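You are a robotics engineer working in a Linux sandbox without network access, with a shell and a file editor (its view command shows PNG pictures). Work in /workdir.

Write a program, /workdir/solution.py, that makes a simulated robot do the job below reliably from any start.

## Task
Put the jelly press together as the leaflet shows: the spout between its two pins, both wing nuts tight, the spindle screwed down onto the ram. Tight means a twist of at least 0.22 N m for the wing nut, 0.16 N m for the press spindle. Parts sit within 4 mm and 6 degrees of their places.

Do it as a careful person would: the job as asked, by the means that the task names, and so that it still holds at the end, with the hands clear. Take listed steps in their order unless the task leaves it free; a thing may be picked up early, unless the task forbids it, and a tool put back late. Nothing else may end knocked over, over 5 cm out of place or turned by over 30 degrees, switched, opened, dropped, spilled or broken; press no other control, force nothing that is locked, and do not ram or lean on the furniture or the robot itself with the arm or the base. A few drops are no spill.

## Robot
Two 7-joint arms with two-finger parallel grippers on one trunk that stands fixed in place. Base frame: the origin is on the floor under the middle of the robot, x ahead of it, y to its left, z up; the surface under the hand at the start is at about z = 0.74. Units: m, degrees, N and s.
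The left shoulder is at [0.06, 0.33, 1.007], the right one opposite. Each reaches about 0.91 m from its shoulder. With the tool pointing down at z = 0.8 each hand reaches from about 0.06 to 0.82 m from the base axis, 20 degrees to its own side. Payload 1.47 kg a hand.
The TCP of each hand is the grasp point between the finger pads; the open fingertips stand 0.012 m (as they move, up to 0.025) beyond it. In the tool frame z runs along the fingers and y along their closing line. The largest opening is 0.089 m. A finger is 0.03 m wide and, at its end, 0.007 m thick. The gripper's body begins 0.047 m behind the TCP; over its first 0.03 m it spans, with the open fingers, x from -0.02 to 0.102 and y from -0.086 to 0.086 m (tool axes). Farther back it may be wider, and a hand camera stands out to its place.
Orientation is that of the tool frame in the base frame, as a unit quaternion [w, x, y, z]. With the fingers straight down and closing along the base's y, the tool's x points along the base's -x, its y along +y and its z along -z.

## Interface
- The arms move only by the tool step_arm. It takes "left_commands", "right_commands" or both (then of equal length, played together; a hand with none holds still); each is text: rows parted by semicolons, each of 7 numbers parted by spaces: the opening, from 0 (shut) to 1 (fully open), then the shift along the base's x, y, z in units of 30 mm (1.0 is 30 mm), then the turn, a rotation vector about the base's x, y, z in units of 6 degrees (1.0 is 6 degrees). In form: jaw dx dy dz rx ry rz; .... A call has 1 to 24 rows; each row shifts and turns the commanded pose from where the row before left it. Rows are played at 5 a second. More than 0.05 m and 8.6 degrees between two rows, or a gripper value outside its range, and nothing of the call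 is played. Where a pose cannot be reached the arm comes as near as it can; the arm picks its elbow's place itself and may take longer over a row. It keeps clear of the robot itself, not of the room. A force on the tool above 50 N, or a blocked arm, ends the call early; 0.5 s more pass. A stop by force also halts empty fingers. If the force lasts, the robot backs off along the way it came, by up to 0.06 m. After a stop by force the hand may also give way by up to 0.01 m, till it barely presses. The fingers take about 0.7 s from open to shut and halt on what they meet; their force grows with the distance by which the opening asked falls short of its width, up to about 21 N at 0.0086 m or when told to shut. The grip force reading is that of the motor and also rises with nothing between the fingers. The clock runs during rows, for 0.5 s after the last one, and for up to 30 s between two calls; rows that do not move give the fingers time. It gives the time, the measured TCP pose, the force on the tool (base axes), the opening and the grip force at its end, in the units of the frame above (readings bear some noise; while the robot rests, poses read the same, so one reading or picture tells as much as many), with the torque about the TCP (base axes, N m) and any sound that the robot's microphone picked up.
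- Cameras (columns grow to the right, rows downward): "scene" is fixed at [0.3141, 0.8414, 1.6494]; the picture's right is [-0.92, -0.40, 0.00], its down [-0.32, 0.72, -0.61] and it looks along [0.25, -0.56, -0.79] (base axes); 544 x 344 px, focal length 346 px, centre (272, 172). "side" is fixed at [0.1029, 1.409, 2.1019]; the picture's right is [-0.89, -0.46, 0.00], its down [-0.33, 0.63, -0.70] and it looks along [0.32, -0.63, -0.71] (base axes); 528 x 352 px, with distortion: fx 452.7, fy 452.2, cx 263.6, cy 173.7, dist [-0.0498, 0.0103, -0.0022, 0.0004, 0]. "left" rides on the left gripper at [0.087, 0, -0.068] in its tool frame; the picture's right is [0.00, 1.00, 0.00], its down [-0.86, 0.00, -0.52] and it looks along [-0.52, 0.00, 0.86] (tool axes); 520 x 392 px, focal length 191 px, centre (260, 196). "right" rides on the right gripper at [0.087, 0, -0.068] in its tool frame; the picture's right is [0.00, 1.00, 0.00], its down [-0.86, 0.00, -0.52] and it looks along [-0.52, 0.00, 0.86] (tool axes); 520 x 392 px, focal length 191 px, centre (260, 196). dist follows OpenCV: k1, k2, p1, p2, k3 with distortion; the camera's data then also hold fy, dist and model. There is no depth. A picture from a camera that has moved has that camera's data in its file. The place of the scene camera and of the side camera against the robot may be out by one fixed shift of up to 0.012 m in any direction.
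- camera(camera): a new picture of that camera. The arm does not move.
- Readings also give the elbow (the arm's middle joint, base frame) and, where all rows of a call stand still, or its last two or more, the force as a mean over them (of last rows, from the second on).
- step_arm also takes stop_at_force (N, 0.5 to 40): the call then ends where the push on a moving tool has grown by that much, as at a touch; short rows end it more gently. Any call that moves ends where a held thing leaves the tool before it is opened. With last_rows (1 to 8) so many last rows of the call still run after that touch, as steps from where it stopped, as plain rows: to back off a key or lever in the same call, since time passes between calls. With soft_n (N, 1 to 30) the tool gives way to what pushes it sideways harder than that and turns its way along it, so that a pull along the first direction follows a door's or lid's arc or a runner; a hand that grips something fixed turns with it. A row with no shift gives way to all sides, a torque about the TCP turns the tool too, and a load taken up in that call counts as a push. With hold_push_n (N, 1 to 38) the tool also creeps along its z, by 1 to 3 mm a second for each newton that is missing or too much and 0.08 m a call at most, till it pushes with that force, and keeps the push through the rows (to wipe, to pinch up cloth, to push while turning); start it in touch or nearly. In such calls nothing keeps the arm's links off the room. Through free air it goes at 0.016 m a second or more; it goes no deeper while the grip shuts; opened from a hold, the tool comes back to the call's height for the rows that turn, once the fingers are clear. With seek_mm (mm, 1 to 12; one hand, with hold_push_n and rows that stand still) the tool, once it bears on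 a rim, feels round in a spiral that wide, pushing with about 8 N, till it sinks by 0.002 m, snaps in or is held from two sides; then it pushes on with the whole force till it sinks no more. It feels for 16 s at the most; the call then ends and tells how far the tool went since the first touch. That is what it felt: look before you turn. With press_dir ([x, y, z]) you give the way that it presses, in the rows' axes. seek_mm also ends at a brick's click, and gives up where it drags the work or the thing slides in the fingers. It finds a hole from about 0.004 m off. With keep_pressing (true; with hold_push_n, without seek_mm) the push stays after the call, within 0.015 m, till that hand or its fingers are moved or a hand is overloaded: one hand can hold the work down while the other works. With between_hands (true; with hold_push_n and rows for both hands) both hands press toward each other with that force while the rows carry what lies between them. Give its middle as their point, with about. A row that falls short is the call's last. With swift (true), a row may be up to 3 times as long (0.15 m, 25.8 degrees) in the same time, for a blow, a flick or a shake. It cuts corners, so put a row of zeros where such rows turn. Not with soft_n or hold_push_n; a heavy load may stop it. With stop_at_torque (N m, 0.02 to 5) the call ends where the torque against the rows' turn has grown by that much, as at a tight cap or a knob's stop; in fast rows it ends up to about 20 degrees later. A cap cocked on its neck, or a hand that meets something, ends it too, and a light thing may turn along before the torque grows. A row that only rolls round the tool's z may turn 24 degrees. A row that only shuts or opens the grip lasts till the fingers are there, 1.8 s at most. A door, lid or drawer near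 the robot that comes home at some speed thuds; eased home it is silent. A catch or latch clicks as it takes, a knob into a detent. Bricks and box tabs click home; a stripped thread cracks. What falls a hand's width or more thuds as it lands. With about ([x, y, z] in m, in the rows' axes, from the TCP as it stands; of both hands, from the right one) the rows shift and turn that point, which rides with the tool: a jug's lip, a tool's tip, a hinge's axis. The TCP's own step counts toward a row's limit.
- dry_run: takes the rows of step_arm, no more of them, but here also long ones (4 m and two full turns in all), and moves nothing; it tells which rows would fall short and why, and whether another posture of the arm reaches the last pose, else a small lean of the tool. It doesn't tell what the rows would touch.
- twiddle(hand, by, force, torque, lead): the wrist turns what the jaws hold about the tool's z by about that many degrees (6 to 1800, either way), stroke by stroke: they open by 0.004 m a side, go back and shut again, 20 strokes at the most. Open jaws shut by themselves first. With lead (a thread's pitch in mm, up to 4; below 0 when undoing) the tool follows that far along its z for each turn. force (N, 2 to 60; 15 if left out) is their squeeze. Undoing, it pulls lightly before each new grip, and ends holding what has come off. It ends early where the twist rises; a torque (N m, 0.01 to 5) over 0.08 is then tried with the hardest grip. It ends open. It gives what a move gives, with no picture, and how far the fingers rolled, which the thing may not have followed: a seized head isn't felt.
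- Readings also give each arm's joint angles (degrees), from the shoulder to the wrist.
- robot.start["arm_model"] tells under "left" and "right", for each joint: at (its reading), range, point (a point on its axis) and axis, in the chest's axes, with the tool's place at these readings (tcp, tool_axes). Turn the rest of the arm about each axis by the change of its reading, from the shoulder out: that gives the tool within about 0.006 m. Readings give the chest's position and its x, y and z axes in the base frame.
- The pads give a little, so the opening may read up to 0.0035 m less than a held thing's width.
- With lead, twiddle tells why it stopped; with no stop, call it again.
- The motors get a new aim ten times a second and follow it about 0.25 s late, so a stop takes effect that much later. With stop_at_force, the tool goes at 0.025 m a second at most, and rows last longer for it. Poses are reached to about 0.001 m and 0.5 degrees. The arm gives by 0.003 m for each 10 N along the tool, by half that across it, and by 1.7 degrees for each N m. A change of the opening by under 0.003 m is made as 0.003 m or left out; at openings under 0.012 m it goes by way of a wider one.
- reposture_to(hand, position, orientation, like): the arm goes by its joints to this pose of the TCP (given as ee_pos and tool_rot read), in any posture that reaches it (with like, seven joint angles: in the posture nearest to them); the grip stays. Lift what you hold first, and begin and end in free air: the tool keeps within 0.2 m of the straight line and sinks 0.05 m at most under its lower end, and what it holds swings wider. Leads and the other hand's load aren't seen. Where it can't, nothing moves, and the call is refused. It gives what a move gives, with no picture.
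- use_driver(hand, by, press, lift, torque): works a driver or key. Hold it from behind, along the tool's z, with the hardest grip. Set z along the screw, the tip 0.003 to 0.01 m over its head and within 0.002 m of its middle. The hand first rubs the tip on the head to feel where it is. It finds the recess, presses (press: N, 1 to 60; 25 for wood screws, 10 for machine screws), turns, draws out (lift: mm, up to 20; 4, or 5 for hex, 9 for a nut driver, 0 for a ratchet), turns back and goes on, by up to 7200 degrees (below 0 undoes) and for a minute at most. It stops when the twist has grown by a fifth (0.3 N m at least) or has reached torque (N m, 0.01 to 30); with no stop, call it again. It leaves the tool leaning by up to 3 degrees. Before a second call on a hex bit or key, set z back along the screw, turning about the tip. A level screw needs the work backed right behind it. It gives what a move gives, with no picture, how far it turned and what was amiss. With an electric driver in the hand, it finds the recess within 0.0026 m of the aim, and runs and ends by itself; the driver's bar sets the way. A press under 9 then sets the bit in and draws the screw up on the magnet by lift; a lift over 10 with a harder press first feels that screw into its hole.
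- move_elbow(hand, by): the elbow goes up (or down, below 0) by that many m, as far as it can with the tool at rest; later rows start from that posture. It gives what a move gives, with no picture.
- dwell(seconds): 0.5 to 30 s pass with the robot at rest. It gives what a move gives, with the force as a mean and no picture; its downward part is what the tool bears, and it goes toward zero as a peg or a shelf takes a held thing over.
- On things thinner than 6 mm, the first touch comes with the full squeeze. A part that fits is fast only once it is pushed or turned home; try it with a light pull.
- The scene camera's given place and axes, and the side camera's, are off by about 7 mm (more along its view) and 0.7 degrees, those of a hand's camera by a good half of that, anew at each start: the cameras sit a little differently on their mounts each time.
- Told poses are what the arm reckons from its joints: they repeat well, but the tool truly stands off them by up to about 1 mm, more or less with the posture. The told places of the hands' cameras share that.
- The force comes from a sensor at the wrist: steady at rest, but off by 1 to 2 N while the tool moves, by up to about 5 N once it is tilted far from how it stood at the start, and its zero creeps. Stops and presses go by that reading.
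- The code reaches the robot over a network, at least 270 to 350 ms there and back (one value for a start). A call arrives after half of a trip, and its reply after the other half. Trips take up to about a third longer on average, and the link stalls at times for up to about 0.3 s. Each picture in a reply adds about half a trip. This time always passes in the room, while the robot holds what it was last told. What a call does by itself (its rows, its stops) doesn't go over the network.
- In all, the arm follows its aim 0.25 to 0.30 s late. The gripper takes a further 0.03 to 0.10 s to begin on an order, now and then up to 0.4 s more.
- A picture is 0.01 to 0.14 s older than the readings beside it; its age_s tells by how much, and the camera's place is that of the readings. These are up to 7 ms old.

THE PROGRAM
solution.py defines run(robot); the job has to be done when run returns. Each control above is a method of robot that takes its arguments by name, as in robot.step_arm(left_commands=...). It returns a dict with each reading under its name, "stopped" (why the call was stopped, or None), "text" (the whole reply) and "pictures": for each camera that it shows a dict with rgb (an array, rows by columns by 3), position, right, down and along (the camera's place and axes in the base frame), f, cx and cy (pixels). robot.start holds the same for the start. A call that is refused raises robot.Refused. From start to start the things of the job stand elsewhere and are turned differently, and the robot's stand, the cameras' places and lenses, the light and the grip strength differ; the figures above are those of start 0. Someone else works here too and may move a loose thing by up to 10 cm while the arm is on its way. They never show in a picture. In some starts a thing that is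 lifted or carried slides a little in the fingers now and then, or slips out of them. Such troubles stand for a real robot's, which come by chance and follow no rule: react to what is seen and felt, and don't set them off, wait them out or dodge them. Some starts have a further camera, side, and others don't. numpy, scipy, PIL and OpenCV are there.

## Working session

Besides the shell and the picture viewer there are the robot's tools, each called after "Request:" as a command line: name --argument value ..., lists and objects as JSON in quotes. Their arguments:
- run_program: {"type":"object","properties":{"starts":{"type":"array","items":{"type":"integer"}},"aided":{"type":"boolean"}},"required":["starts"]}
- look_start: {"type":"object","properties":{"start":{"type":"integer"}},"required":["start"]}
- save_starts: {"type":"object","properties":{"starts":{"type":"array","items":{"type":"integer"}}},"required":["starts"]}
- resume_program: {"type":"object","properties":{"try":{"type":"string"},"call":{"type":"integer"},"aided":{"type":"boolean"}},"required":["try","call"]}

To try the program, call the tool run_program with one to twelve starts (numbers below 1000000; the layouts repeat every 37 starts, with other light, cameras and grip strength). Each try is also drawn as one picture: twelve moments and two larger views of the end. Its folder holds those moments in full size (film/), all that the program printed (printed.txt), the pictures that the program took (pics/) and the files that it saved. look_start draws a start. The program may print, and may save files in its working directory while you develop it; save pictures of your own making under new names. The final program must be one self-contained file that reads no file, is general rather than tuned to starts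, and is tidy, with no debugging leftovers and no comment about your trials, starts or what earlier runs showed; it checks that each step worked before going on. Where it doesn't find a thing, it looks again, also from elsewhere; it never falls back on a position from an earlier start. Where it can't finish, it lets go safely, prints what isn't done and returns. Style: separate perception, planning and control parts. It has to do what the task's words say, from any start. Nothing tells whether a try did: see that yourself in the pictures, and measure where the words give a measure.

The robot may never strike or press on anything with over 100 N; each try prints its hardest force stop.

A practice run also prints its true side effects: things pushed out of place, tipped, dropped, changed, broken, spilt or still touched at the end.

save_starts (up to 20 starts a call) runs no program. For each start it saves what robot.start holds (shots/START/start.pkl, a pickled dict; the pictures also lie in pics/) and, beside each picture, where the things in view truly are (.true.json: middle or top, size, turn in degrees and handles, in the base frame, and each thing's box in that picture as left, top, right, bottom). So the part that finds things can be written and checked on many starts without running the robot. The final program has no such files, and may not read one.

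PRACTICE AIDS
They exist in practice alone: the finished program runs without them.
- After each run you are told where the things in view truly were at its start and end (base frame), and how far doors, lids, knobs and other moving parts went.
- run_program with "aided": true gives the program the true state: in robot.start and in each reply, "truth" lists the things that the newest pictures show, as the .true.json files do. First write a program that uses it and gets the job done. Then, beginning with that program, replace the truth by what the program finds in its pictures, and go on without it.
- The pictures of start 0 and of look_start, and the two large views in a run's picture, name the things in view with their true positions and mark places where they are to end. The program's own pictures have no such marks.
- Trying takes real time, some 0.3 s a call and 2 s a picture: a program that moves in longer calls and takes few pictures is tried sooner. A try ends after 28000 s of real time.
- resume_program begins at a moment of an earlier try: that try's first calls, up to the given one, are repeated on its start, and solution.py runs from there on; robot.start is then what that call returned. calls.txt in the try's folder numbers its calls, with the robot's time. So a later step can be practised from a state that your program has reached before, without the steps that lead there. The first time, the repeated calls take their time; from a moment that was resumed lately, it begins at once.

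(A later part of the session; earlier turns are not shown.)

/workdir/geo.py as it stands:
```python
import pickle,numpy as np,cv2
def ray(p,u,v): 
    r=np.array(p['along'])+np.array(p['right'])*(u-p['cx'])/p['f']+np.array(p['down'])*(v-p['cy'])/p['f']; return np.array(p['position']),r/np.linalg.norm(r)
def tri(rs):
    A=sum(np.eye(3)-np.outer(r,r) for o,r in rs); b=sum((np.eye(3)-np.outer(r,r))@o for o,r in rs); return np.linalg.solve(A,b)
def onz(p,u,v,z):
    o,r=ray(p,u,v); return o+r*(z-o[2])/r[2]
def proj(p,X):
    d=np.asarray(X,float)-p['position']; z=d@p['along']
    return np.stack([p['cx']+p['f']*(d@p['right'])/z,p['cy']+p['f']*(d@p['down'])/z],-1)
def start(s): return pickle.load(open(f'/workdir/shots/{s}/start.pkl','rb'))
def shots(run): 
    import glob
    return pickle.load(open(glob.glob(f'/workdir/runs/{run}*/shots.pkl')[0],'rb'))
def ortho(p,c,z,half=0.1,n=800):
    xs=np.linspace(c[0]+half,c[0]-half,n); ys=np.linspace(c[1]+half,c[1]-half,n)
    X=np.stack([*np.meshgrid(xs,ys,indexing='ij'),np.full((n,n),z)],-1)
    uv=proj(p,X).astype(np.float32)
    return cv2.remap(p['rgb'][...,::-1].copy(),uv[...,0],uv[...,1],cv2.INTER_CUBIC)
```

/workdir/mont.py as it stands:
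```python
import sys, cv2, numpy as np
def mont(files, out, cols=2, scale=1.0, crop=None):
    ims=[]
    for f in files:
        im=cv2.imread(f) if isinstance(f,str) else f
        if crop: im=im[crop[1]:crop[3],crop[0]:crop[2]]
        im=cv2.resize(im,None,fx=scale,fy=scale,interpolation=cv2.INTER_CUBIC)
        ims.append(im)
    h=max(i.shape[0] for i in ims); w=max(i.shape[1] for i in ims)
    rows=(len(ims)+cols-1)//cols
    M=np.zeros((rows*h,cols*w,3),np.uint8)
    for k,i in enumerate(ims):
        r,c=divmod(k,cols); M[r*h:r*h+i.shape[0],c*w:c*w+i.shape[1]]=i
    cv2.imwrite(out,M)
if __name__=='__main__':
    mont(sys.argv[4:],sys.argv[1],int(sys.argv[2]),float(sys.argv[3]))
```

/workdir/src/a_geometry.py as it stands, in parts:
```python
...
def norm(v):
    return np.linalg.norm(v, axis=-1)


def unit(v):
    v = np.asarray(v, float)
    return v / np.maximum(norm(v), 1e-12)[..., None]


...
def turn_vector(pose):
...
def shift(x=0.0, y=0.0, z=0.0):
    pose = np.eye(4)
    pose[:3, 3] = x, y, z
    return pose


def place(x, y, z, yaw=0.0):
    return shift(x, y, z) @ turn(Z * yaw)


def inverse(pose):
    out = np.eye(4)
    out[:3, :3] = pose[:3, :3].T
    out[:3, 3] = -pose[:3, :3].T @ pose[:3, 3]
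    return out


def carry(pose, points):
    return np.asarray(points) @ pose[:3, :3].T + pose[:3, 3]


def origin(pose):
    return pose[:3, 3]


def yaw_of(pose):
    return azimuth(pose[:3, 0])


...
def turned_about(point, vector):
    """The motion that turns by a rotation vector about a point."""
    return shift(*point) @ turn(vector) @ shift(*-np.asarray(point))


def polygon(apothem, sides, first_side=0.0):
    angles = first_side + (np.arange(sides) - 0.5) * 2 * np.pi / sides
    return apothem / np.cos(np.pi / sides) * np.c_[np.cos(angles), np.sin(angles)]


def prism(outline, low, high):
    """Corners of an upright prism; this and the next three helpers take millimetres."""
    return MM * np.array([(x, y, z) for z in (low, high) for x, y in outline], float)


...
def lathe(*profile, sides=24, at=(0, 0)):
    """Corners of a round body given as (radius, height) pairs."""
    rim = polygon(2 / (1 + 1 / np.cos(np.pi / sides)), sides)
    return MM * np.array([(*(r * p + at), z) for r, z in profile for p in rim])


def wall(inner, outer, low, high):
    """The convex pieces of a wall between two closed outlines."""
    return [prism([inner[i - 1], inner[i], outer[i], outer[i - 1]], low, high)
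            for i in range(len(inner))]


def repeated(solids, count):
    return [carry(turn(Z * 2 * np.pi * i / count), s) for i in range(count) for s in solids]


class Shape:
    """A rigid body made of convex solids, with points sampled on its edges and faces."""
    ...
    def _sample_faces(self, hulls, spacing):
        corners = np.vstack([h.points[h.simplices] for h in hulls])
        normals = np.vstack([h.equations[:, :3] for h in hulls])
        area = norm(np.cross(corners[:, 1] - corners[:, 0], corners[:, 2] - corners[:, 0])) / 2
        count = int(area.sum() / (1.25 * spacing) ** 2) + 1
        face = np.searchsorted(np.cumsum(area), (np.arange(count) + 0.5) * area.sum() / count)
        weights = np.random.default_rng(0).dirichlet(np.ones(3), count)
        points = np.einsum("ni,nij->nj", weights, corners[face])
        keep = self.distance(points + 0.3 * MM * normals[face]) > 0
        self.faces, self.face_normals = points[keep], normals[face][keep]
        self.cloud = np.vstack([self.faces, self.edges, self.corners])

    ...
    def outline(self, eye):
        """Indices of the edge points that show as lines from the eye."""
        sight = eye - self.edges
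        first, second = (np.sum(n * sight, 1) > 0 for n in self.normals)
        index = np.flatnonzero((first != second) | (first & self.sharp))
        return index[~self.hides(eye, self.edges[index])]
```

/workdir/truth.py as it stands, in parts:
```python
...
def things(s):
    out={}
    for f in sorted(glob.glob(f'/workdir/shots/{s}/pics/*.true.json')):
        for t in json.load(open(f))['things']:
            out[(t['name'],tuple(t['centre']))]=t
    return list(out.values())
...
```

View /workdir/v/a.png

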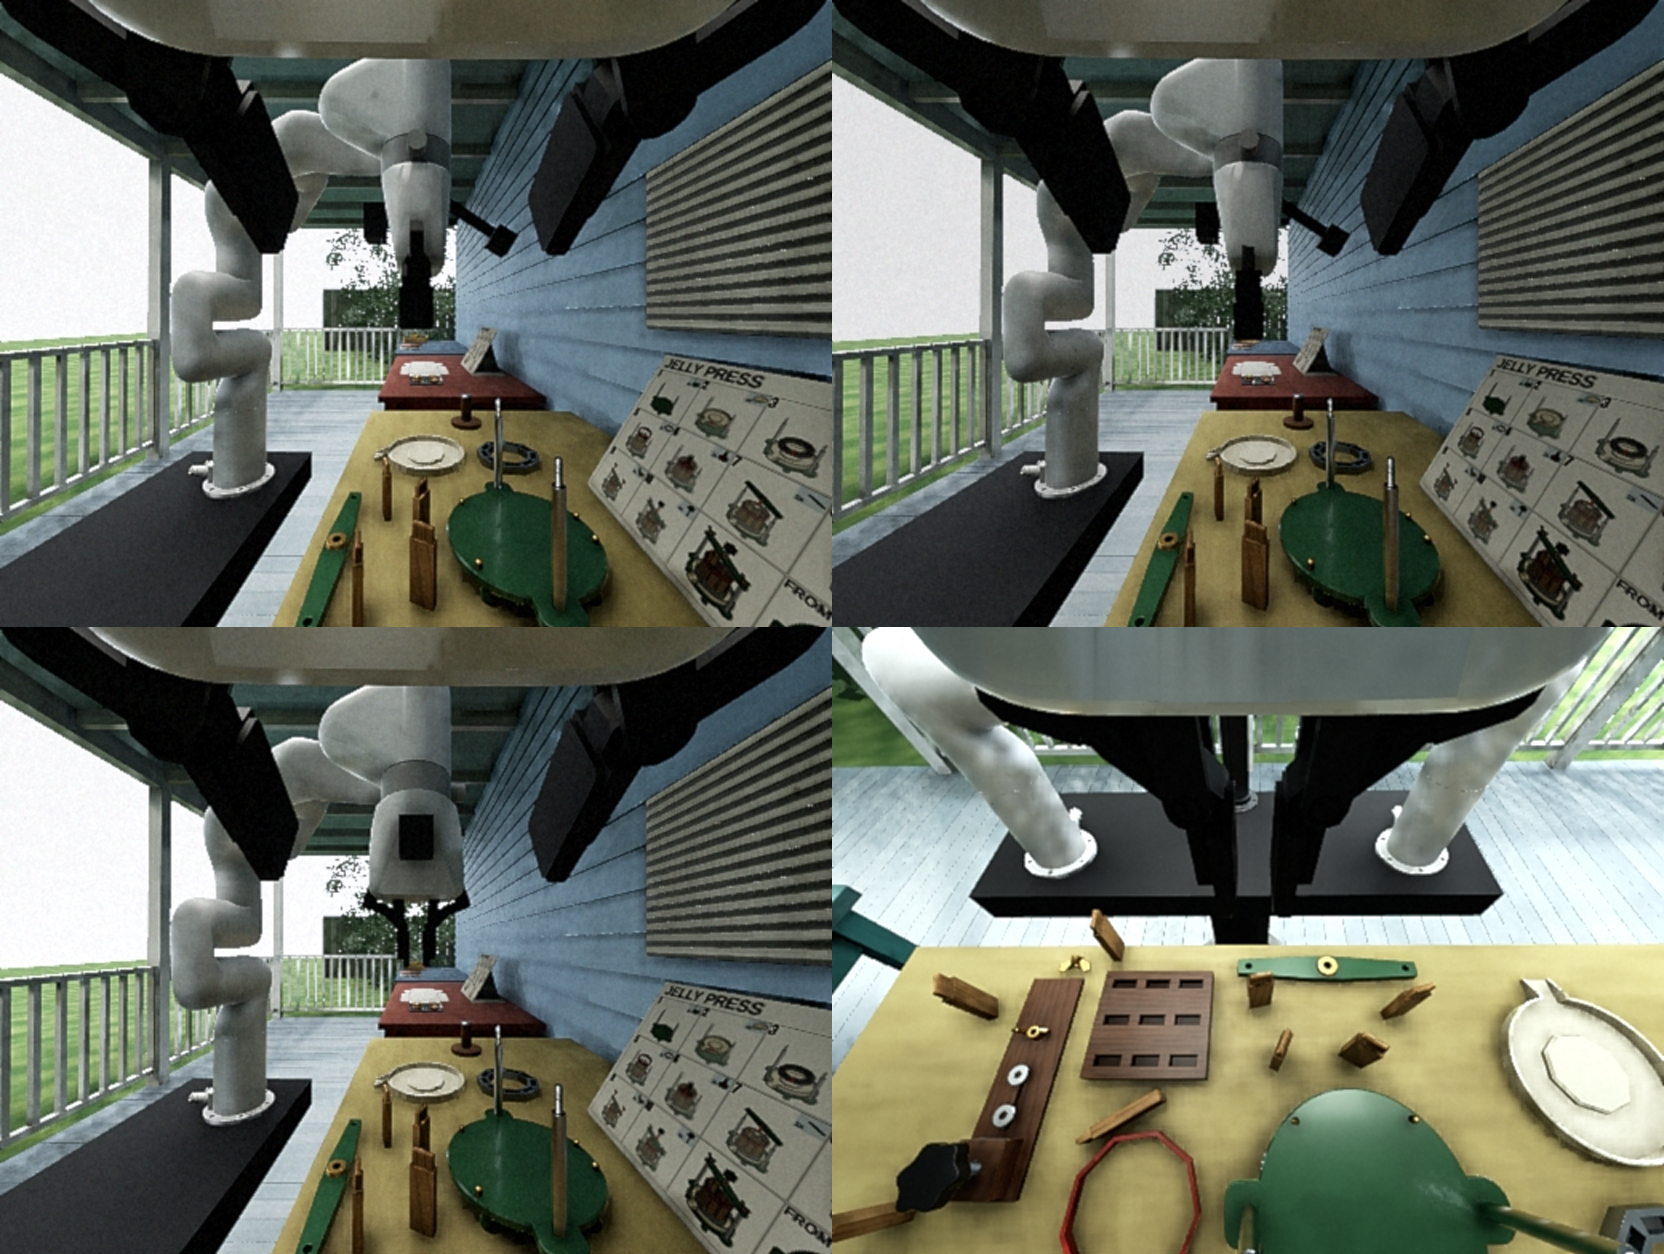

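```bash
cd /workdir; cat >> geo.py <<'EOF'
def plane(p,o,ex,ey,xr,yr,ppm=4,grid=10,gamma=1.0,label=2):
    """rectify onto plane o+ex*x+ey*y (mm ranges); y up"""
    xs=np.arange(xr[0],xr[1],1/ppm); ys=np.arange(yr[1],yr[0],-1/ppm)
    X=np.asarray(o)+xs[None,:,None]*1e-3*np.asarray(ex)+ys[:,None,None]*1e-3*np.asarray(ey)
    uv=(proj(p,X)-0.5).astype(np.float32)
    im=cv2.remap(p['rgb'][...,::-1].copy(),uv[...,0],uv[...,1],cv2.INTER_CUBIC)
    im=(255*(im/255.)**gamma).astype(np.uint8)
    if grid:
        ov=im.copy()
        for x in range(int(np.ceil(xr[0]/grid))*grid,int(xr[1]),grid):
            u=int((x-xr[0])*ppm); cv2.line(ov,(u,0),(u,im.shape[0]),(255,255,0) if x else (255,0,255),1)
        for y in range(int(np.ceil(yr[0]/grid))*grid,int(yr[1]),grid):
            v=int((yr[1]-y)*ppm); cv2.line(ov,(0,v),(im.shape[1],v),(255,255,0) if y else (255,0,255),1)
        im=cv2.addWeighted(ov,0.35,im,0.65,0)
        for x in range(int(np.ceil(xr[0]/grid/label))*grid*label,int(xr[1]),grid*label): cv2.putText(im,str(x),(int((x-xr[0])*ppm)-8,12),0,0.4,(0,0,255),1)
        for y in range(int(np.ceil(yr[0]/grid/label))*grid*label,int(yr[1]),grid*label): cv2.putText(im,str(y),(0,int((yr[1]-y)*ppm)+4),0,0.4,(0,0,255),1)
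    return im
EOF
python3 - <<'EOF'
from geo import *
from mont import mont
S=shots('007')
mont([plane(S[i],[0.42,0.03,1.0803],[1,0,0],[0,0,1],(-120,120),(-40,270),2.6,gamma=0.55) for i in (2,4,6)],'v/a.png',3,1)
EOF
```

```text
(no output)
```

View /workdir/v/a.png

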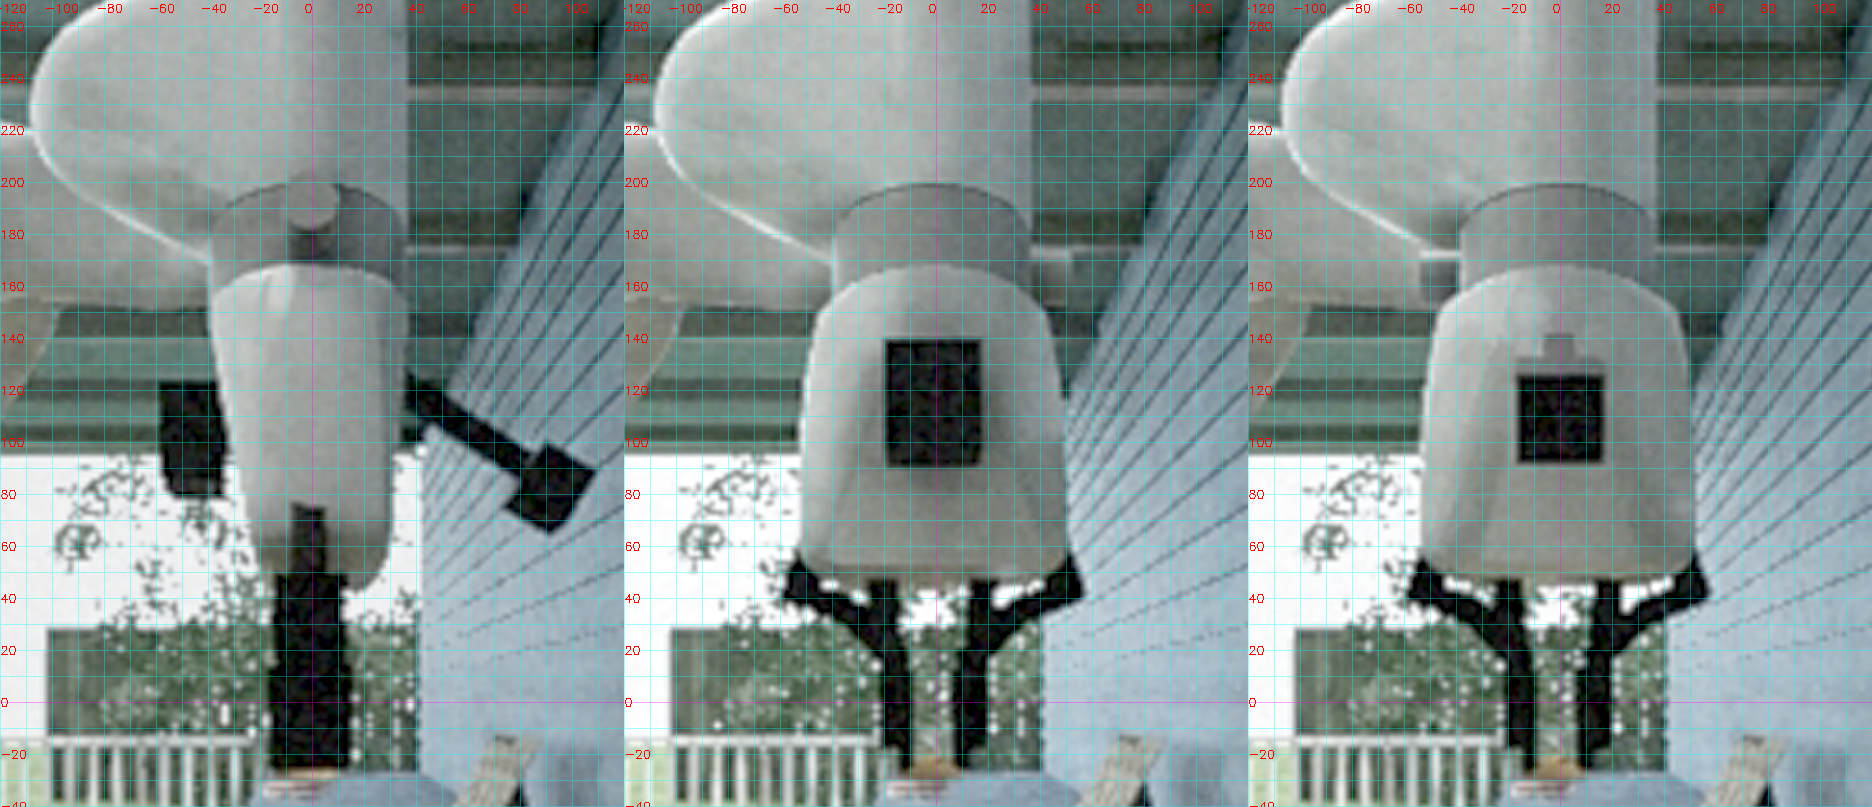

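```bash
cd /workdir; python3 - <<'EOF'
from geo import *
from ex import q2R
np.set_printoptions(precision=4,suppress=True)
L=[]
for s in range(37):
    d=start(s)
    for h in('left','right'):
        p=d['pictures'][h]; R=np.array(d['arm_model'][h]['tool_axes']).T
        L.append(np.r_[R.T@(p['position']-d[h+'_ee_pos']),R.T@p['along'],p['f'],p['cx'],p['cy'],p['rgb'].shape[:2],'dist' in p])
L=np.array(L); print(L.mean(0)); print(L.std(0))
print(sorted(set((round(start(s)['pictures']['scene']['f']),start(s)['pictures']['scene']['rgb'].shape[:2],'dist' in start(s)['pictures']['scene']) for s in range(37))))
print([ (np.round(start(s)['left_ee_pos'],2).tolist(),np.round(start(s)['right_ee_pos'],2).tolist()) for s in range(0,37,3)])
print(np.array([start(s)['chest position'] for s in range(37)]).std(0), min(min(start(s)[h+'_ee_pos'][2] for h in('left','right')) for s in range(37)))
S=shots('006')
from mont import mont
ims=[plane(S[5],[0.641,0.422,0.758],[1,0,0],[0,1,0],(-80,80),(-80,80),4),
plane(S[0],[0.445,0.435,0.76],[1,0,0],[0,1,0],(-130,110),(-120,120),2.667),
plane(S[13],[0.572,0.138,0.778],[1,0,0],[0,1,0],(-145,145),(-145,145),2.2),
plane(S[17],[0.308,0.137,0.758],[1,0,0],[0,1,0],(-135,135),(-135,135),2.37),
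plane(S[18],[0.43,-0.25,0.76],[1,0,0],[0,1,0],(-80,80),(-80,80),4),
plane(S[31],[0.495,-0.116,0.771],[1,0,0],[0,1,0],(-60,60),(-60,60),5.33)]
mont(ims,'v/a.png',3,1)
EOF
```

```text
[  0.0866   0.0001  -0.0675  -0.5171   0.0001   0.8559 190.9    260.
 196.     392.     520.       0.    ]
[0.0004 0.0003 0.0002 0.0008 0.0006 0.0005 0.     0.     0.     0.
 0.     0.    ]
[(275, (344, 544), False), (290, (344, 544), False), (294, (344, 544), False), (296, (344, 544), False), (300, (344, 544), False), (317, (344, 544), False), (323, (344, 544), False), (326, (344, 544), False), (328, (344, 544), False), (332, (344, 544), False), (333, (344, 544), False), (339, (344, 544), False), (346, (344, 544), False), (356, (344, 544), False), (357, (344, 544), False), (367, (344, 544), False), (372, (344, 544), False), (375, (344, 544), False), (379, (344, 544), False), (397, (344, 544), False), (398, (344, 544), False), (401, (344, 544), False), (403, (344, 544), False), (405, (344, 544), False), (418, (344, 544), False), (427, (344, 544), False), (440, (344, 544), False), (449, (344, 544), False), (473, (344, 544), False)]
[([0.37, 0.12, 1.08], [0.42, -0.19, 1.09]), ([0.35, 0.18, 1.11], [0.38, -0.09, 1.07]), ([0.37, 0.28, 1.11], [0.37, -0.12, 1.09]), ([0.44, 0.14, 1.06], [0.36, -0.16, 1.09]), ([0.44, 0.15, 1.01], [0.35, -0.18, 1.1]), ([0.44, 0.15, 1.05], [0.42, -0.2, 1.06]), ([0.39, 0.24, 1.09], [0.45, -0.11, 1.03]), ([0.37, 0.12, 1.08], [0.41, -0.22, 1.08]), ([0.46, 0.23, 1.0], [0.44, -0.14, 1.04]), ([0.38, 0.07, 1.05], [0.39, -0.25, 1.07]), ([0.42, 0.33, 1.03], [0.38, -0.08, 1.1]), ([0.37, 0.12, 1.08], [0.41, -0.22, 1.05]), ([0.44, 0.16, 1.03], [0.39, -0.25, 1.11])]
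[0.0001 0.0001 0.0001] 0.9811
```

View /workdir/v/a.png

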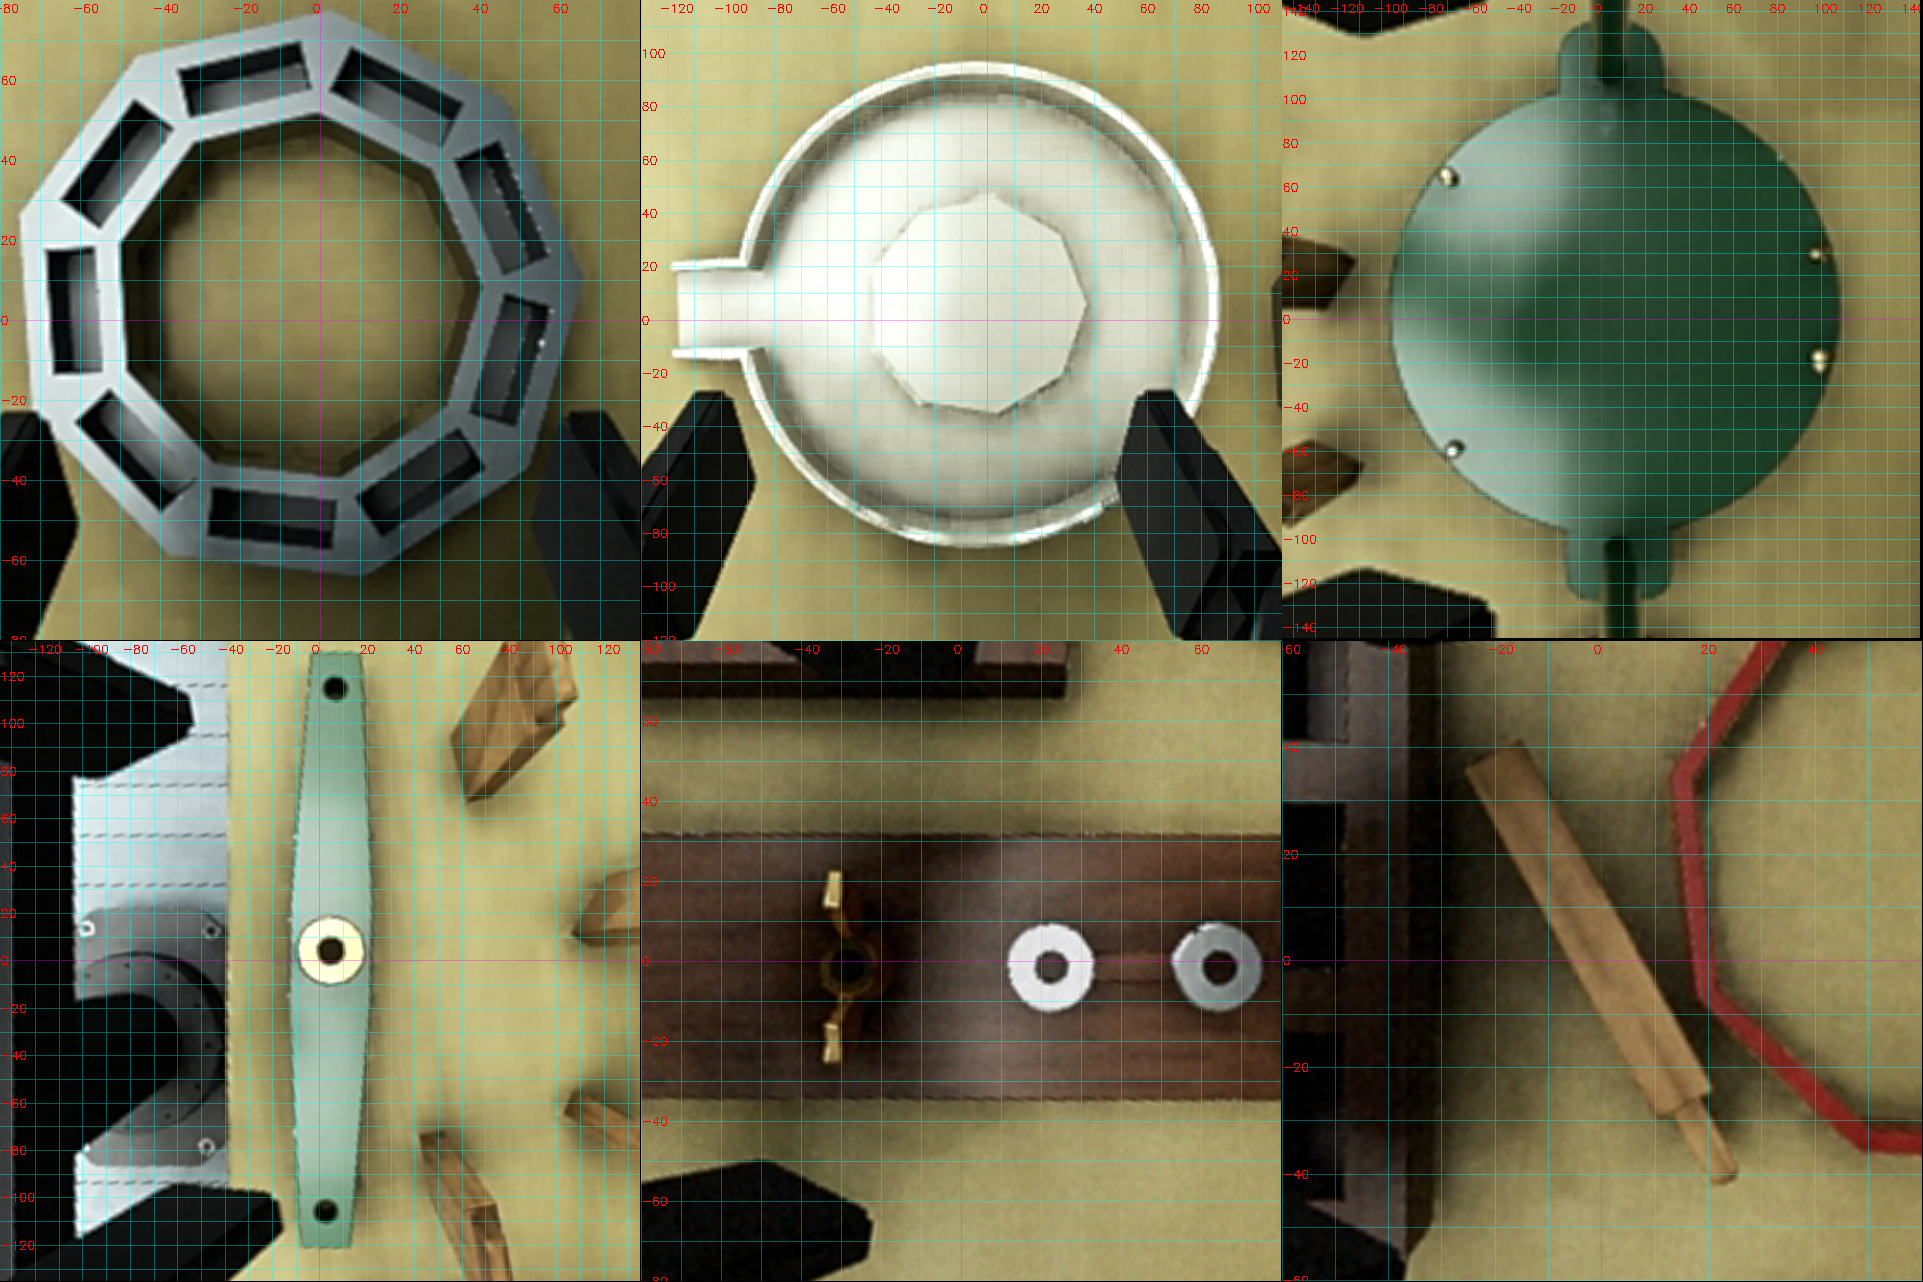

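```bash
cd /workdir; cat > src/c_fit.py <<'EOF'


# =============================================================================================
# Perception: pictures, and fitting part models to their edges
# =============================================================================================

CAMERA_ON_TOOL = np.array([[0.0, -0.8560, -0.5170, 0.0866],
                           [1.0, 0.0, 0.0, 0.0],
                           [0.0, -0.5170, 0.8560, -0.0675],
                           [0.0, 0.0, 0.0, 1.0]])

# Expected spread of a pose along and about the base's axes; zero pins that freedom.
FLAT = np.array([0.02, 0.02, 0, 0, 0, 0.3])
ROUND = np.array([0.02, 0.02, 0, 0, 0, 0])
LOOSE = np.array([0.02, 0.02, 0.01, 0.2, 0.2, 0.3])
PINNED = np.zeros(6)
MOUNT_SPREAD = np.array([4 * MM] * 3 + [0.4 * DEG] * 3)


class Thing:
    """A part in the room: its kind, its model and where it is believed to be."""

    def __init__(self, kind, pose, shape=None):
        self.kind, self.pose = kind, pose
        self.shape = shape or SHAPES[kind]
        self.fitted = False

    @property
    def middle(self):
        return carry(self.pose, self.shape.middle)

    @property
    def cloud(self):
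        return carry(self.pose, self.shape.cloud)

    def moved(self, pose):
        return Thing(self.kind, pose, self.shape)

    def hides(self, eye, points, grow=-0.3 * MM):
        rays, offset = points - eye, self.middle - eye
        along = np.clip(rays @ offset / np.sum(rays * rays, 1), 0, 1)
        near = norm(rays * along[:, None] - offset) < self.shape.radius + abs(grow)
        hidden = np.zeros(len(points), bool)
        if near.any():
            back = inverse(self.pose)
            hidden[near] = self.shape.hides(carry(back, eye), carry(back, points[near]), grow)
        return hidden


class Lens:
    """How a hand's camera truly sits against its told place."""

    def __init__(self):
        self.error = np.eye(4)


class View:
    """One picture from a hand's camera."""

    def __init__(self, picture, lens, opening):
        self.rgb = np.asarray(picture["rgb"], np.float32) / 255
        self.lens, self.opening = lens, opening
        self.focal = picture["f"]
        self.centre = np.array([picture["cx"], picture["cy"]]) - 0.5
        self.told = np.eye(4)
        self.told[:3] = np.array([picture[k] for k in ("right", "down", "along", "position")]).T
        self.tool = self.told @ inverse(CAMERA_ON_TOOL)
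        self._hand = None

    @property
    def pose(self):
        return self.told @ self.lens.error

    @property
    def eye(self):
        return origin(self.pose)

    def project(self, points):
        """Pixel places and depths of points."""
        local = carry(inverse(self.pose), points)
        depth = np.maximum(local[..., 2], 1e-3)
        return self.centre + self.focal * local[..., :2] / depth[..., None], depth

    def slopes(self, points):
        """How the pixel places of points change as these move: one 2 x 3 matrix for each."""
        pixels, depth = self.project(points)
        axes = self.pose[:3, :3].T
        return ((self.focal * axes[:2] - (pixels - self.centre)[..., None] * axes[2])
                / depth[:, None, None])

    def at_height(self, pixels, z):
        """Where the rays through pixels meet a level plane."""
        flat = (np.asarray(pixels, float) - self.centre) / self.focal
        rays = np.concatenate([flat, np.ones_like(flat[..., :1])], -1) @ self.pose[:3, :3].T
        return self.eye + rays * ((z - self.eye[2]) / np.minimum(rays[..., 2], -1e-3))[..., None]

    def sample(self, image, pixels, how=cv2.INTER_LINEAR):
        grid = np.asarray(pixels, np.float32)
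        flat = grid.reshape(-1, 2)
        padded = np.zeros((-(-len(flat) // 512) * 512 + 512, 2), np.float32)
        padded[:len(flat)] = flat
        values = cv2.remap(image, padded.reshape(-1, 512, 2), None, how,
                           borderMode=cv2.BORDER_REPLICATE)
        return values.reshape(-1, *image.shape[2:])[:len(flat)].reshape(
            grid.shape[:-1] + image.shape[2:])

    def silhouette(self, solids):
        mask = np.zeros(self.rgb.shape[:2], np.uint8)
        for solid in solids:
            pixels, depth = self.project(solid)
            if (depth > 0.01).sum() > 2:
                hull = cv2.convexHull((pixels[depth > 0.01] * 8).round().astype(np.int32))
                cv2.fillConvexPoly(mask, hull, 1, shift=3)
        return mask

    @property
    def hand(self):
        """The pixels that the camera's own gripper covers."""
        if self._hand is None:
            solids = [carry(self.tool, s) for s in finger_solids(self.opening) + PALM]
            self._hand = cv2.dilate(self.silhouette(solids), np.ones((7, 7), np.uint8))
        return self._hand

    def shows(self, points, others=()):
        """Which points lie in the picture, clear of the gripper and of other things."""
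        pixels, depth = self.project(points)
        limit = np.array(self.rgb.shape[1::-1]) - 5
        seen = (depth > 0.03) & np.all((pixels > 4) & (pixels < limit), -1)
        seen &= self.sample(self.hand, pixels, cv2.INTER_NEAREST) == 0
        for other in others:
            seen[seen] = ~other.hides(self.eye, points[seen])
        return seen


def visible_edges(view, thing, others):
    """Indices of the thing's edge points that should show in the view."""
    index = thing.shape.outline(carry(inverse(thing.pose), view.eye))
    points = carry(thing.pose, thing.shape.edges[index])
    return index[view.shows(points, [o for o in others if o is not thing])]


def edge_normals(view, thing, index):
    """Edge points in the room, their pixel places, picture normals and the normals' slopes."""
    points = carry(thing.pose, thing.shape.edges[index])
    slopes = view.slopes(points)
    tangent = np.einsum("nij,nj->ni", slopes, thing.shape.along[index] @ thing.pose[:3, :3].T)
    normal = unit(tangent[:, ::-1] * (1, -1))
    return points, view.project(points)[0], normal, np.einsum("ni,nij->nj", normal, slopes)


def find_edges(view, pixels, normal, reach):
    """Offset and contrast of the likeliest picture edge across each expected one."""
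    steps = np.arange(-np.ceil(2 * reach) - 2, np.ceil(2 * reach) + 2.1, 0.5)
    line = pixels[:, None] + steps[:, None] * normal[:, None]
    side = (normal[:, ::-1] * (1, -1))[:, None]
    colours = sum(view.sample(view.rgb, line + k * side, cv2.INTER_CUBIC) for k in (-1, 0, 1)) / 3
    light = 0.15 + (colours[:, 3:] + colours[:, :-3]).mean(-1) / 2
    contrast = norm(colours[:, 3:] - colours[:, :-3])
    steps = steps[:-3] + 0.75
    before, here, after = contrast[:, :-2], contrast[:, 1:-1], contrast[:, 2:]
    relative = here / light[:, 1:-1]
    merit = np.where((here >= before) & (here > after),
                     relative / (relative + 0.4) * np.exp(-0.5 * (steps[1:-1] / reach) ** 2), 0)
    best = np.arange(len(pixels)), merit.argmax(1)
    bend = np.minimum((before - 2 * here + after)[best], -1e-6)
    offset = steps[1:-1][best[1]] + np.clip(0.25 * (before - after)[best] / bend, -0.25, 0.25)
    return offset, np.where(merit[best] > 0, relative[best], 0)


def twist_rows(slopes, points, centre):
    return np.hstack([slopes, np.cross(points - centre, slopes)])


def twisted(pose, step, centre):
    return shift(*step[:3]) @ turned_about(centre, step[3:]) @ pose


def fit(things, views, spreads=FLAT, others=(), reaches=(4, 3, 2, 1.4, 1, 1), lenses=()):
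    """Move things, and any given lenses, until their edges lie on those in the pictures."""
    spreads = np.broadcast_to(spreads, (len(things), 6))
    spread = np.concatenate([*spreads, *[MOUNT_SPREAD] * len(lenses)])
    total = np.zeros(len(spread))
    shown = {}
    for count, reach in enumerate(reaches):
        matrix, vector = np.zeros((len(spread),) * 2), np.zeros(len(spread))
        for (i, thing), view in itertools.product(enumerate(things), views):
            if count % 3 == 0:
                shown[i, view] = visible_edges(view, thing, [*things, *others])
            if len(shown[i, view]) < 4:
                continue
            points, pixels, normal, slopes = edge_normals(view, thing, shown[i, view])
            offset, contrast = find_edges(view, pixels, normal, reach)
            weight = (contrast ** 2 / (contrast ** 2 + 0.05)
                      / (1 + (offset / (0.6 * reach)) ** 2) ** 2 / reach ** 2)
            rows = np.zeros((len(points), len(spread)))
            rows[:, 6 * i:6 * i + 6] = twist_rows(slopes, points, thing.middle)
            if view.lens in lenses:
                k = 6 * (len(things) + lenses.index(view.lens))
                rows[:, k:k + 6] = -twist_rows(slopes @ view.pose[:3, :3],
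                                               carry(inverse(view.pose), points), 0)
            matrix += rows.T @ (rows * weight[:, None])
            vector += rows.T @ (offset * weight)
        step = spread * np.linalg.solve(matrix * np.outer(spread, spread) + np.eye(len(spread)),
                                        vector * spread - total / np.maximum(spread, 1e-9))
        total += step
        steps = step.reshape(-1, 6)
        for thing, move in zip(things, steps):
            thing.pose = twisted(thing.pose, move, thing.middle)
        for lens, move in zip(lenses, steps[len(things):]):
            lens.error = lens.error @ twisted(np.eye(4), move, np.zeros(3))


def edge_support(thing, views, others=()):
    """The share of the thing's expected edges that the pictures confirm, and their number."""
    marks = [np.zeros(0)]
    for view in views:
        index = visible_edges(view, thing, others)
        if len(index):
            _, pixels, normal, _ = edge_normals(view, thing, index)
            offset, contrast = find_edges(view, pixels, normal, 1.0)
            marks.append(contrast ** 2 / (contrast ** 2 + 0.03) * np.exp(-(offset / 1.0) ** 2))
    marks = np.concatenate(marks)
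    return marks.sum() / (len(marks) + 5), len(marks)
EOF
cat > pm.py <<'EOF'
# parametric dev models
def holed(r,outer_r,lo,hi,at=(0,0),n=12):
    return wall(polygon(r,n)+at,polygon(outer_r,n)+at,lo,hi)
def m_ring(ai=44,ao=68,s0=50.5,s1=63.5,sw=16,h=18,fl=3):
    t=np.tan(20*DEG)
    q=lambda a,b:[(a,-a*t),(a,a*t),(b,b*t),(b,-b*t)]
    return repeated([prism(q(ai,s0),0,h),prism(q(s1,ao),0,h),prism(q(s0,s1),0,fl)]+[prism([(s0,k*sw),(s1,k*sw),(s1,k*s1*t),(s0,k*s0*t)],fl,h) for k in(1,-1)],9)
def m_hoop(ai=60.5,ao=64.5,h=16): return wall(polygon(ai,9),polygon(ao,9),0,h)
def m_pan(ri=87,ro=91,h=20,fl=4,ab=41,hb=12,sl=122,wi=15,wo=18,hs=20):
    a=np.linspace(np.arcsin(wi/ri),2*np.pi-np.arcsin(wi/ri),35); b=np.linspace(np.arcsin(wi/ro),2*np.pi-np.arcsin(wi/ro),35)
    rim=wall(ri*np.c_[np.cos(a),np.sin(a)],ro*np.c_[np.cos(b),np.sin(b)],0,h)[1:]
    return rim+[lathe((ri+1,0),(ri+1,fl),sides=36),prism(polygon(ab,9),fl,hb),box((80,sl),(-wi,wi),(0,fl))]+[box((ri,sl),(k*wi,k*wo),(0,hs)) for k in(1,-1)]
def m_stand(r=100,lo=24,top=38,px=112,pr=8,ph=160,sr=4,sh=190,ex=132,ew=24,ec=10,p1x=23,p1y=96,p2x=62,p2y=-73,pinr=3.5,pinh=10,pint=14,elo=24):
    s=[lathe((r,lo),(r,top),sides=40)]
    for k in(1,-1):
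        s+=[prism([(k*x,y*m) for x,y in[(90,ew),(ex-ec,ew),(ex-0.3*ec,ew-0.3*ec),(ex,ew-ec)] for m in(1,-1)],elo,top),lathe((pr,top),(pr,ph),at=(k*px,0),sides=16),lathe((sr,ph),(sr,sh),at=(k*px,0),sides=12)]
        s+=[lathe((pinr,top),(pinr,top+pinh),(1.2,top+pint),at=at,sides=8) for at in((k*p1x,-p1y),(k*p2x,-p2y))]
    return s
def m_yoke(L=128,w0=18,w1=11,xk=20,h=16,hx=112,hr=5,br=14,bi=5.5,bh=22):
    w=lambda x:w0+(w1-w0)*(x-xk)/(L-xk)
    s=holed(bi,br,0,bh,n=16)
    for k in(1,-1):
        s+=[prism([(k*x,m*y) for x,y in[(8,w0),(xk,w0),(hx-6,w(hx-6))] for m in(1,-1)],0,h),prism([(k*x,m*w(x)) for x in(hx+6,L) for m in(1,-1)],0,h),box((-8,8),(k*8,k*w0),(0,h))]
        s+=[prism([(k*x,m*y) for x in(hx-6,hx+6) for y in(6,w(x))],0,h) for m in(1,-1)]
        s+=holed(hr,8.6,0,h,(k*hx,0))
    return s
def m_ram(r=48,h=14,sr=14,cr=15,ch=91,top=96): return [lathe((r,0),(r,h),sides=32),lathe((sr,h),(sr,ch)),lathe((cr,ch),(cr,top))]
def m_stave(w=15.5,t=6,hb=79,tw=14,tt=3,hc=91,cw=12,ct=1.5,top=95):
    return [box((-w,w),(-t,t),(0,hb)),np.vstack([box((-tw,tw),(-tt,tt),(hb,hc)),box((-cw,cw),(-ct,ct),(top,))])]
def m_washer(ri=4.3,ro=11,h=4): return holed(ri,ro,0,h,n=16)
EOF
cat > src/b_parts.py <<'EOF'


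def finger_length(opening):
    """How far the fingertips stand beyond the TCP."""
    return np.sqrt(0.055 ** 2 - (opening / 2 - 0.009) ** 2) - 0.0299


def finger_solids(opening):
    """Both fingers with their links, in the tool frame."""
    pad, tip = opening / 2 / MM, finger_length(opening) / MM
    side = [box((-15, 15), (pad, pad + 7), (tip - 8, tip)),
            box((-15, 15), (pad, pad + 12.5), (tip - 46, tip - 7)),
            MM * np.array([(x, pad + y, tip - z) for x in (-14, 14)
                           for y, z in ((4, 40), (13, 40), (26, 52), (43, 60), (42, 70), (4, 66))]),
            MM * np.array([(x, y, z) for x in (-14, 14)
                           for y, z in ((pad + 3, tip - 46), (12, -76), (50, -85),
                                        (pad + 42, tip - 68))])]
    return side + [s * (1, -1, 1) for s in side]


PALM = [np.vstack([box((-22, 27), (-52, 52), (-46,)), box((-26, 32), (-54, 54), (-66,))])]
SHAPES={}
EOF
cat > dev.py <<'EOF'
import glob,pickle,time,sys
exec(''.join(open(f).read() for f in sorted(glob.glob('/workdir/src/*.py'))))
np.set_printoptions(precision=4,suppress=True,linewidth=170)
def draw(view,things,scale=3,crop=None,others=None,gamma=1):
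    im=cv2.resize((view.rgb[...,::-1]**gamma*255).astype(np.uint8),None,fx=scale,fy=scale,interpolation=cv2.INTER_CUBIC)
    P=[]
    for t in things:
        i=visible_edges(view,t,things if others is None else others)
        if not len(i): continue
        _,px,n,_=edge_normals(view,t,i); P.append(px)
        for p,m in zip((px+0.5)*scale-0.5,n):
            d=np.array([m[1],-m[0]])*1.5
            cv2.line(im,tuple(((p-d)*8).astype(int)),tuple(((p+d)*8).astype(int)),(255,255,0),1,cv2.LINE_AA,3)
    if crop is not None:
        c=(view.project(crop[0])[0]*scale).astype(int); h=crop[1]
        im=cv2.copyMakeBorder(im,2*h,2*h,2*h,2*h,0); c=np.clip(c,-h,np.array([520,392])*scale+h); im=im[c[1]+h:c[1]+3*h,c[0]+h:c[0]+3*h]
    return im[::-1,::-1].copy()
EOF
cat > dims.py <<'EOF'
from dev import *
exec(open('pm.py').read())
import inspect
from geo import shots
from mont import mont
def defaults(f): return {k:v.default for k,v in inspect.signature(f).parameters.items()}
def make(f,d,pose,sp=3*MM):
    t=Thing(f.__name__,pose,Shape(f(**d),sp)); t.f=f; t.d=dict(d); t.sp=sp; return t
def fitdims(things,views,free,spreads=FLAT,others=(),reach=1.2,it=3,prior=2.0):
    """things share one model; refine dims with poses"""
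    t0=things[0]
    for _ in range(it):
        sh=t0.shape; V=sh.corners
        # each edge sample as interpolation of two corners
        A=np.zeros((len(sh.edges),2),int); T=np.zeros(len(sh.edges))
        for k,(p,a) in enumerate(zip(sh.edges,sh.along)):
            s=(V-p)@a; on=norm(V-p-s[:,None]*a)<1e-7
            i=np.flatnonzero(on&(s<0)); j=np.flatnonzero(on&(s>0)); i=i[s[i].argmax()]; j=j[s[j].argmin()]
            A[k]=i,j; T[k]=-s[i]/(s[j]-s[i])
        D=[]
        for n in free:
            dv=(np.vstack(t0.f(**{**t0.d,n:t0.d[n]+0.01}))-V)/0.01
            D.append(dv[A[:,0]]*(1-T[:,None])+dv[A[:,1]]*T[:,None])
        D=np.array(D); N=len(free)+6*len(things); H=np.zeros((N,N)); g=np.zeros(N); res=[]
        for k,t in enumerate(things):
            for v in views:
                i=visible_edges(v,t,[*things,*others])
                if len(i)<4: continue
                p,px,n,sl=edge_normals(v,t,i); o,c=find_edges(v,px,n,reach)
                w=c**2/(c**2+0.05)/(1+(o/(0.6*reach))**2)**2
                R=np.zeros((len(i),N)); R[:,:len(free)]=np.einsum('dnj,nj->nd',D[:,i]@t.pose[:3,:3].T,sl); R[:,len(free)+6*k:len(free)+6*k+6]=twist_rows(sl,p,t.middle)
                H+=R.T@(R*w[:,None]); g+=R.T@(o*w); res+=list(o[c>0.2])
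        s=np.r_[[prior]*len(free),np.tile(spreads,len(things))]
        C=np.linalg.inv(H*np.outer(s,s)+np.eye(N)); st=s*(C@(g*s)); sd=s*np.sqrt(np.diag(C))
        for n,x in zip(free,st): t0.d[n]+=x
        sh=Shape(t0.f(**t0.d),t0.sp)
        for k,t in enumerate(things):
            t.pose=twisted(t.pose,st[len(free)+6*k:len(free)+6*k+6],t.middle); t.shape=sh; t.d=t0.d
    print(t0.kind,' '.join('%s=%.2f(%.2f)'%(n,t0.d[n],e) for n,e in zip(free,sd)),'mad',np.median(np.abs(res)).round(2))
EOF
cat > d1.py <<'EOF'
from dims import *
S=shots('006'); L={'left':Lens(),'right':Lens()}
V=[View(s,L[s['cam']],0.0887) for s in S]
ring=make(m_ring,defaults(m_ring),place(0.641,0.424,TABLE,(-87-90)*DEG))
pan=make(m_pan,defaults(m_pan),place(0.445,0.435,TABLE,-179*DEG))
hoop=make(m_hoop,defaults(m_hoop),place(0.576,-0.089,TABLE,(-83-90)*DEG))
stand=make(m_stand,defaults(m_stand),place(0.572,0.138,TABLE,91*DEG))
yoke=make(m_yoke,defaults(m_yoke),place(0.308,0.137,TABLE,89*DEG))
ram=make(m_ram,defaults(m_ram),place(0.579,0.652,TABLE))
st=[make(m_stave,defaults(m_stave),place(x,y,TABLE,a*DEG),2*MM) for x,y,a in[(0.429,0.155,58),(0.356,0.04,101),(0.371,0.22,104),(0.578,-0.332,84),(0.696,-0.246,-13),(0.276,-0.173,3),(0.365,-0.33,25),(0.429,0.062,155)]]
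A=[ring,pan,hoop,stand,yoke,ram]+st
t=time.time()
fit([ring,pan,yoke,hoop]+st,V,np.array([2*MM,2*MM,0,0,0,0.02]),others=A,reaches=(8,8,6,6,4,4,3,2,1.4,1),lenses=list(L.values()))
print(time.time()-t)
for l in L.values(): print(origin(l.error)*1e3,turn_vector(l.error)/DEG)
for t in A: print(t.kind,origin(t.pose),yaw_of(t.pose)/DEG,edge_support(t,V,A))
pickle.dump((L,[(t.kind,t.d,t.pose) for t in A]),open('d1.pkl','wb'))
mont([draw(V[i],A,1.8) for i in(7,15,27,17)],'v/a.png',2)
EOF
python3 d1.py
```

```text
4.799931526184082
[ 1.6218  4.8634 -1.5653] [-0.3049  0.3336  0.0602]
[-1.2058  0.5096 -0.4382] [-0.1845 -0.0359 -0.1333]
m_ring [0.6382 0.4219 0.74  ] -176.56640256092373 (np.float64(0.5606929330842564), 10295)
m_pan [0.4451 0.4341 0.74  ] -179.744305678778 (np.float64(0.45161083385339906), 7410)
m_hoop [ 0.5749 -0.0914  0.74  ] -173.04424263510694 (np.float64(0.6226846000202347), 6340)
m_stand [0.572 0.138 0.74 ] 91.0 (np.float64(0.31019490252298254), 5278)
m_yoke [0.3061 0.1372 0.74  ] 88.87752624153964 (np.float64(0.6475975329059825), 2594)
m_ram [0.579 0.652 0.74 ] 0.0 (np.float64(0.4486666642166096), 1537)
m_stave [0.4288 0.1552 0.74  ] 58.11870082381652 (np.float64(0.5812204330413953), 1593)
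m_stave [0.3558 0.0399 0.74  ] 101.85301354689129 (np.float64(0.5701258805662907), 1604)
m_stave [0.371  0.2206 0.74  ] 103.96444309451118 (np.float64(0.6023878506639165), 1700)
m_stave [ 0.5788 -0.3316  0.74  ] 85.07847749869534 (np.float64(0.5337400178491817), 1969)
m_stave [ 0.6967 -0.2461  0.74  ] -13.078773528099697 (np.float64(0.592918722422987), 1517)
m_stave [ 0.2756 -0.1731  0.74  ] 2.7091770607695627 (np.float64(0.5802872369780754), 1251)
m_stave [ 0.3653 -0.3298  0.74  ] 25.175864903249263 (np.float64(0.5758398732761227), 1974)
m_stave [0.4294 0.0624 0.74  ] 155.58870668950158 (np.float64(0.5890763134156751), 2026)
```

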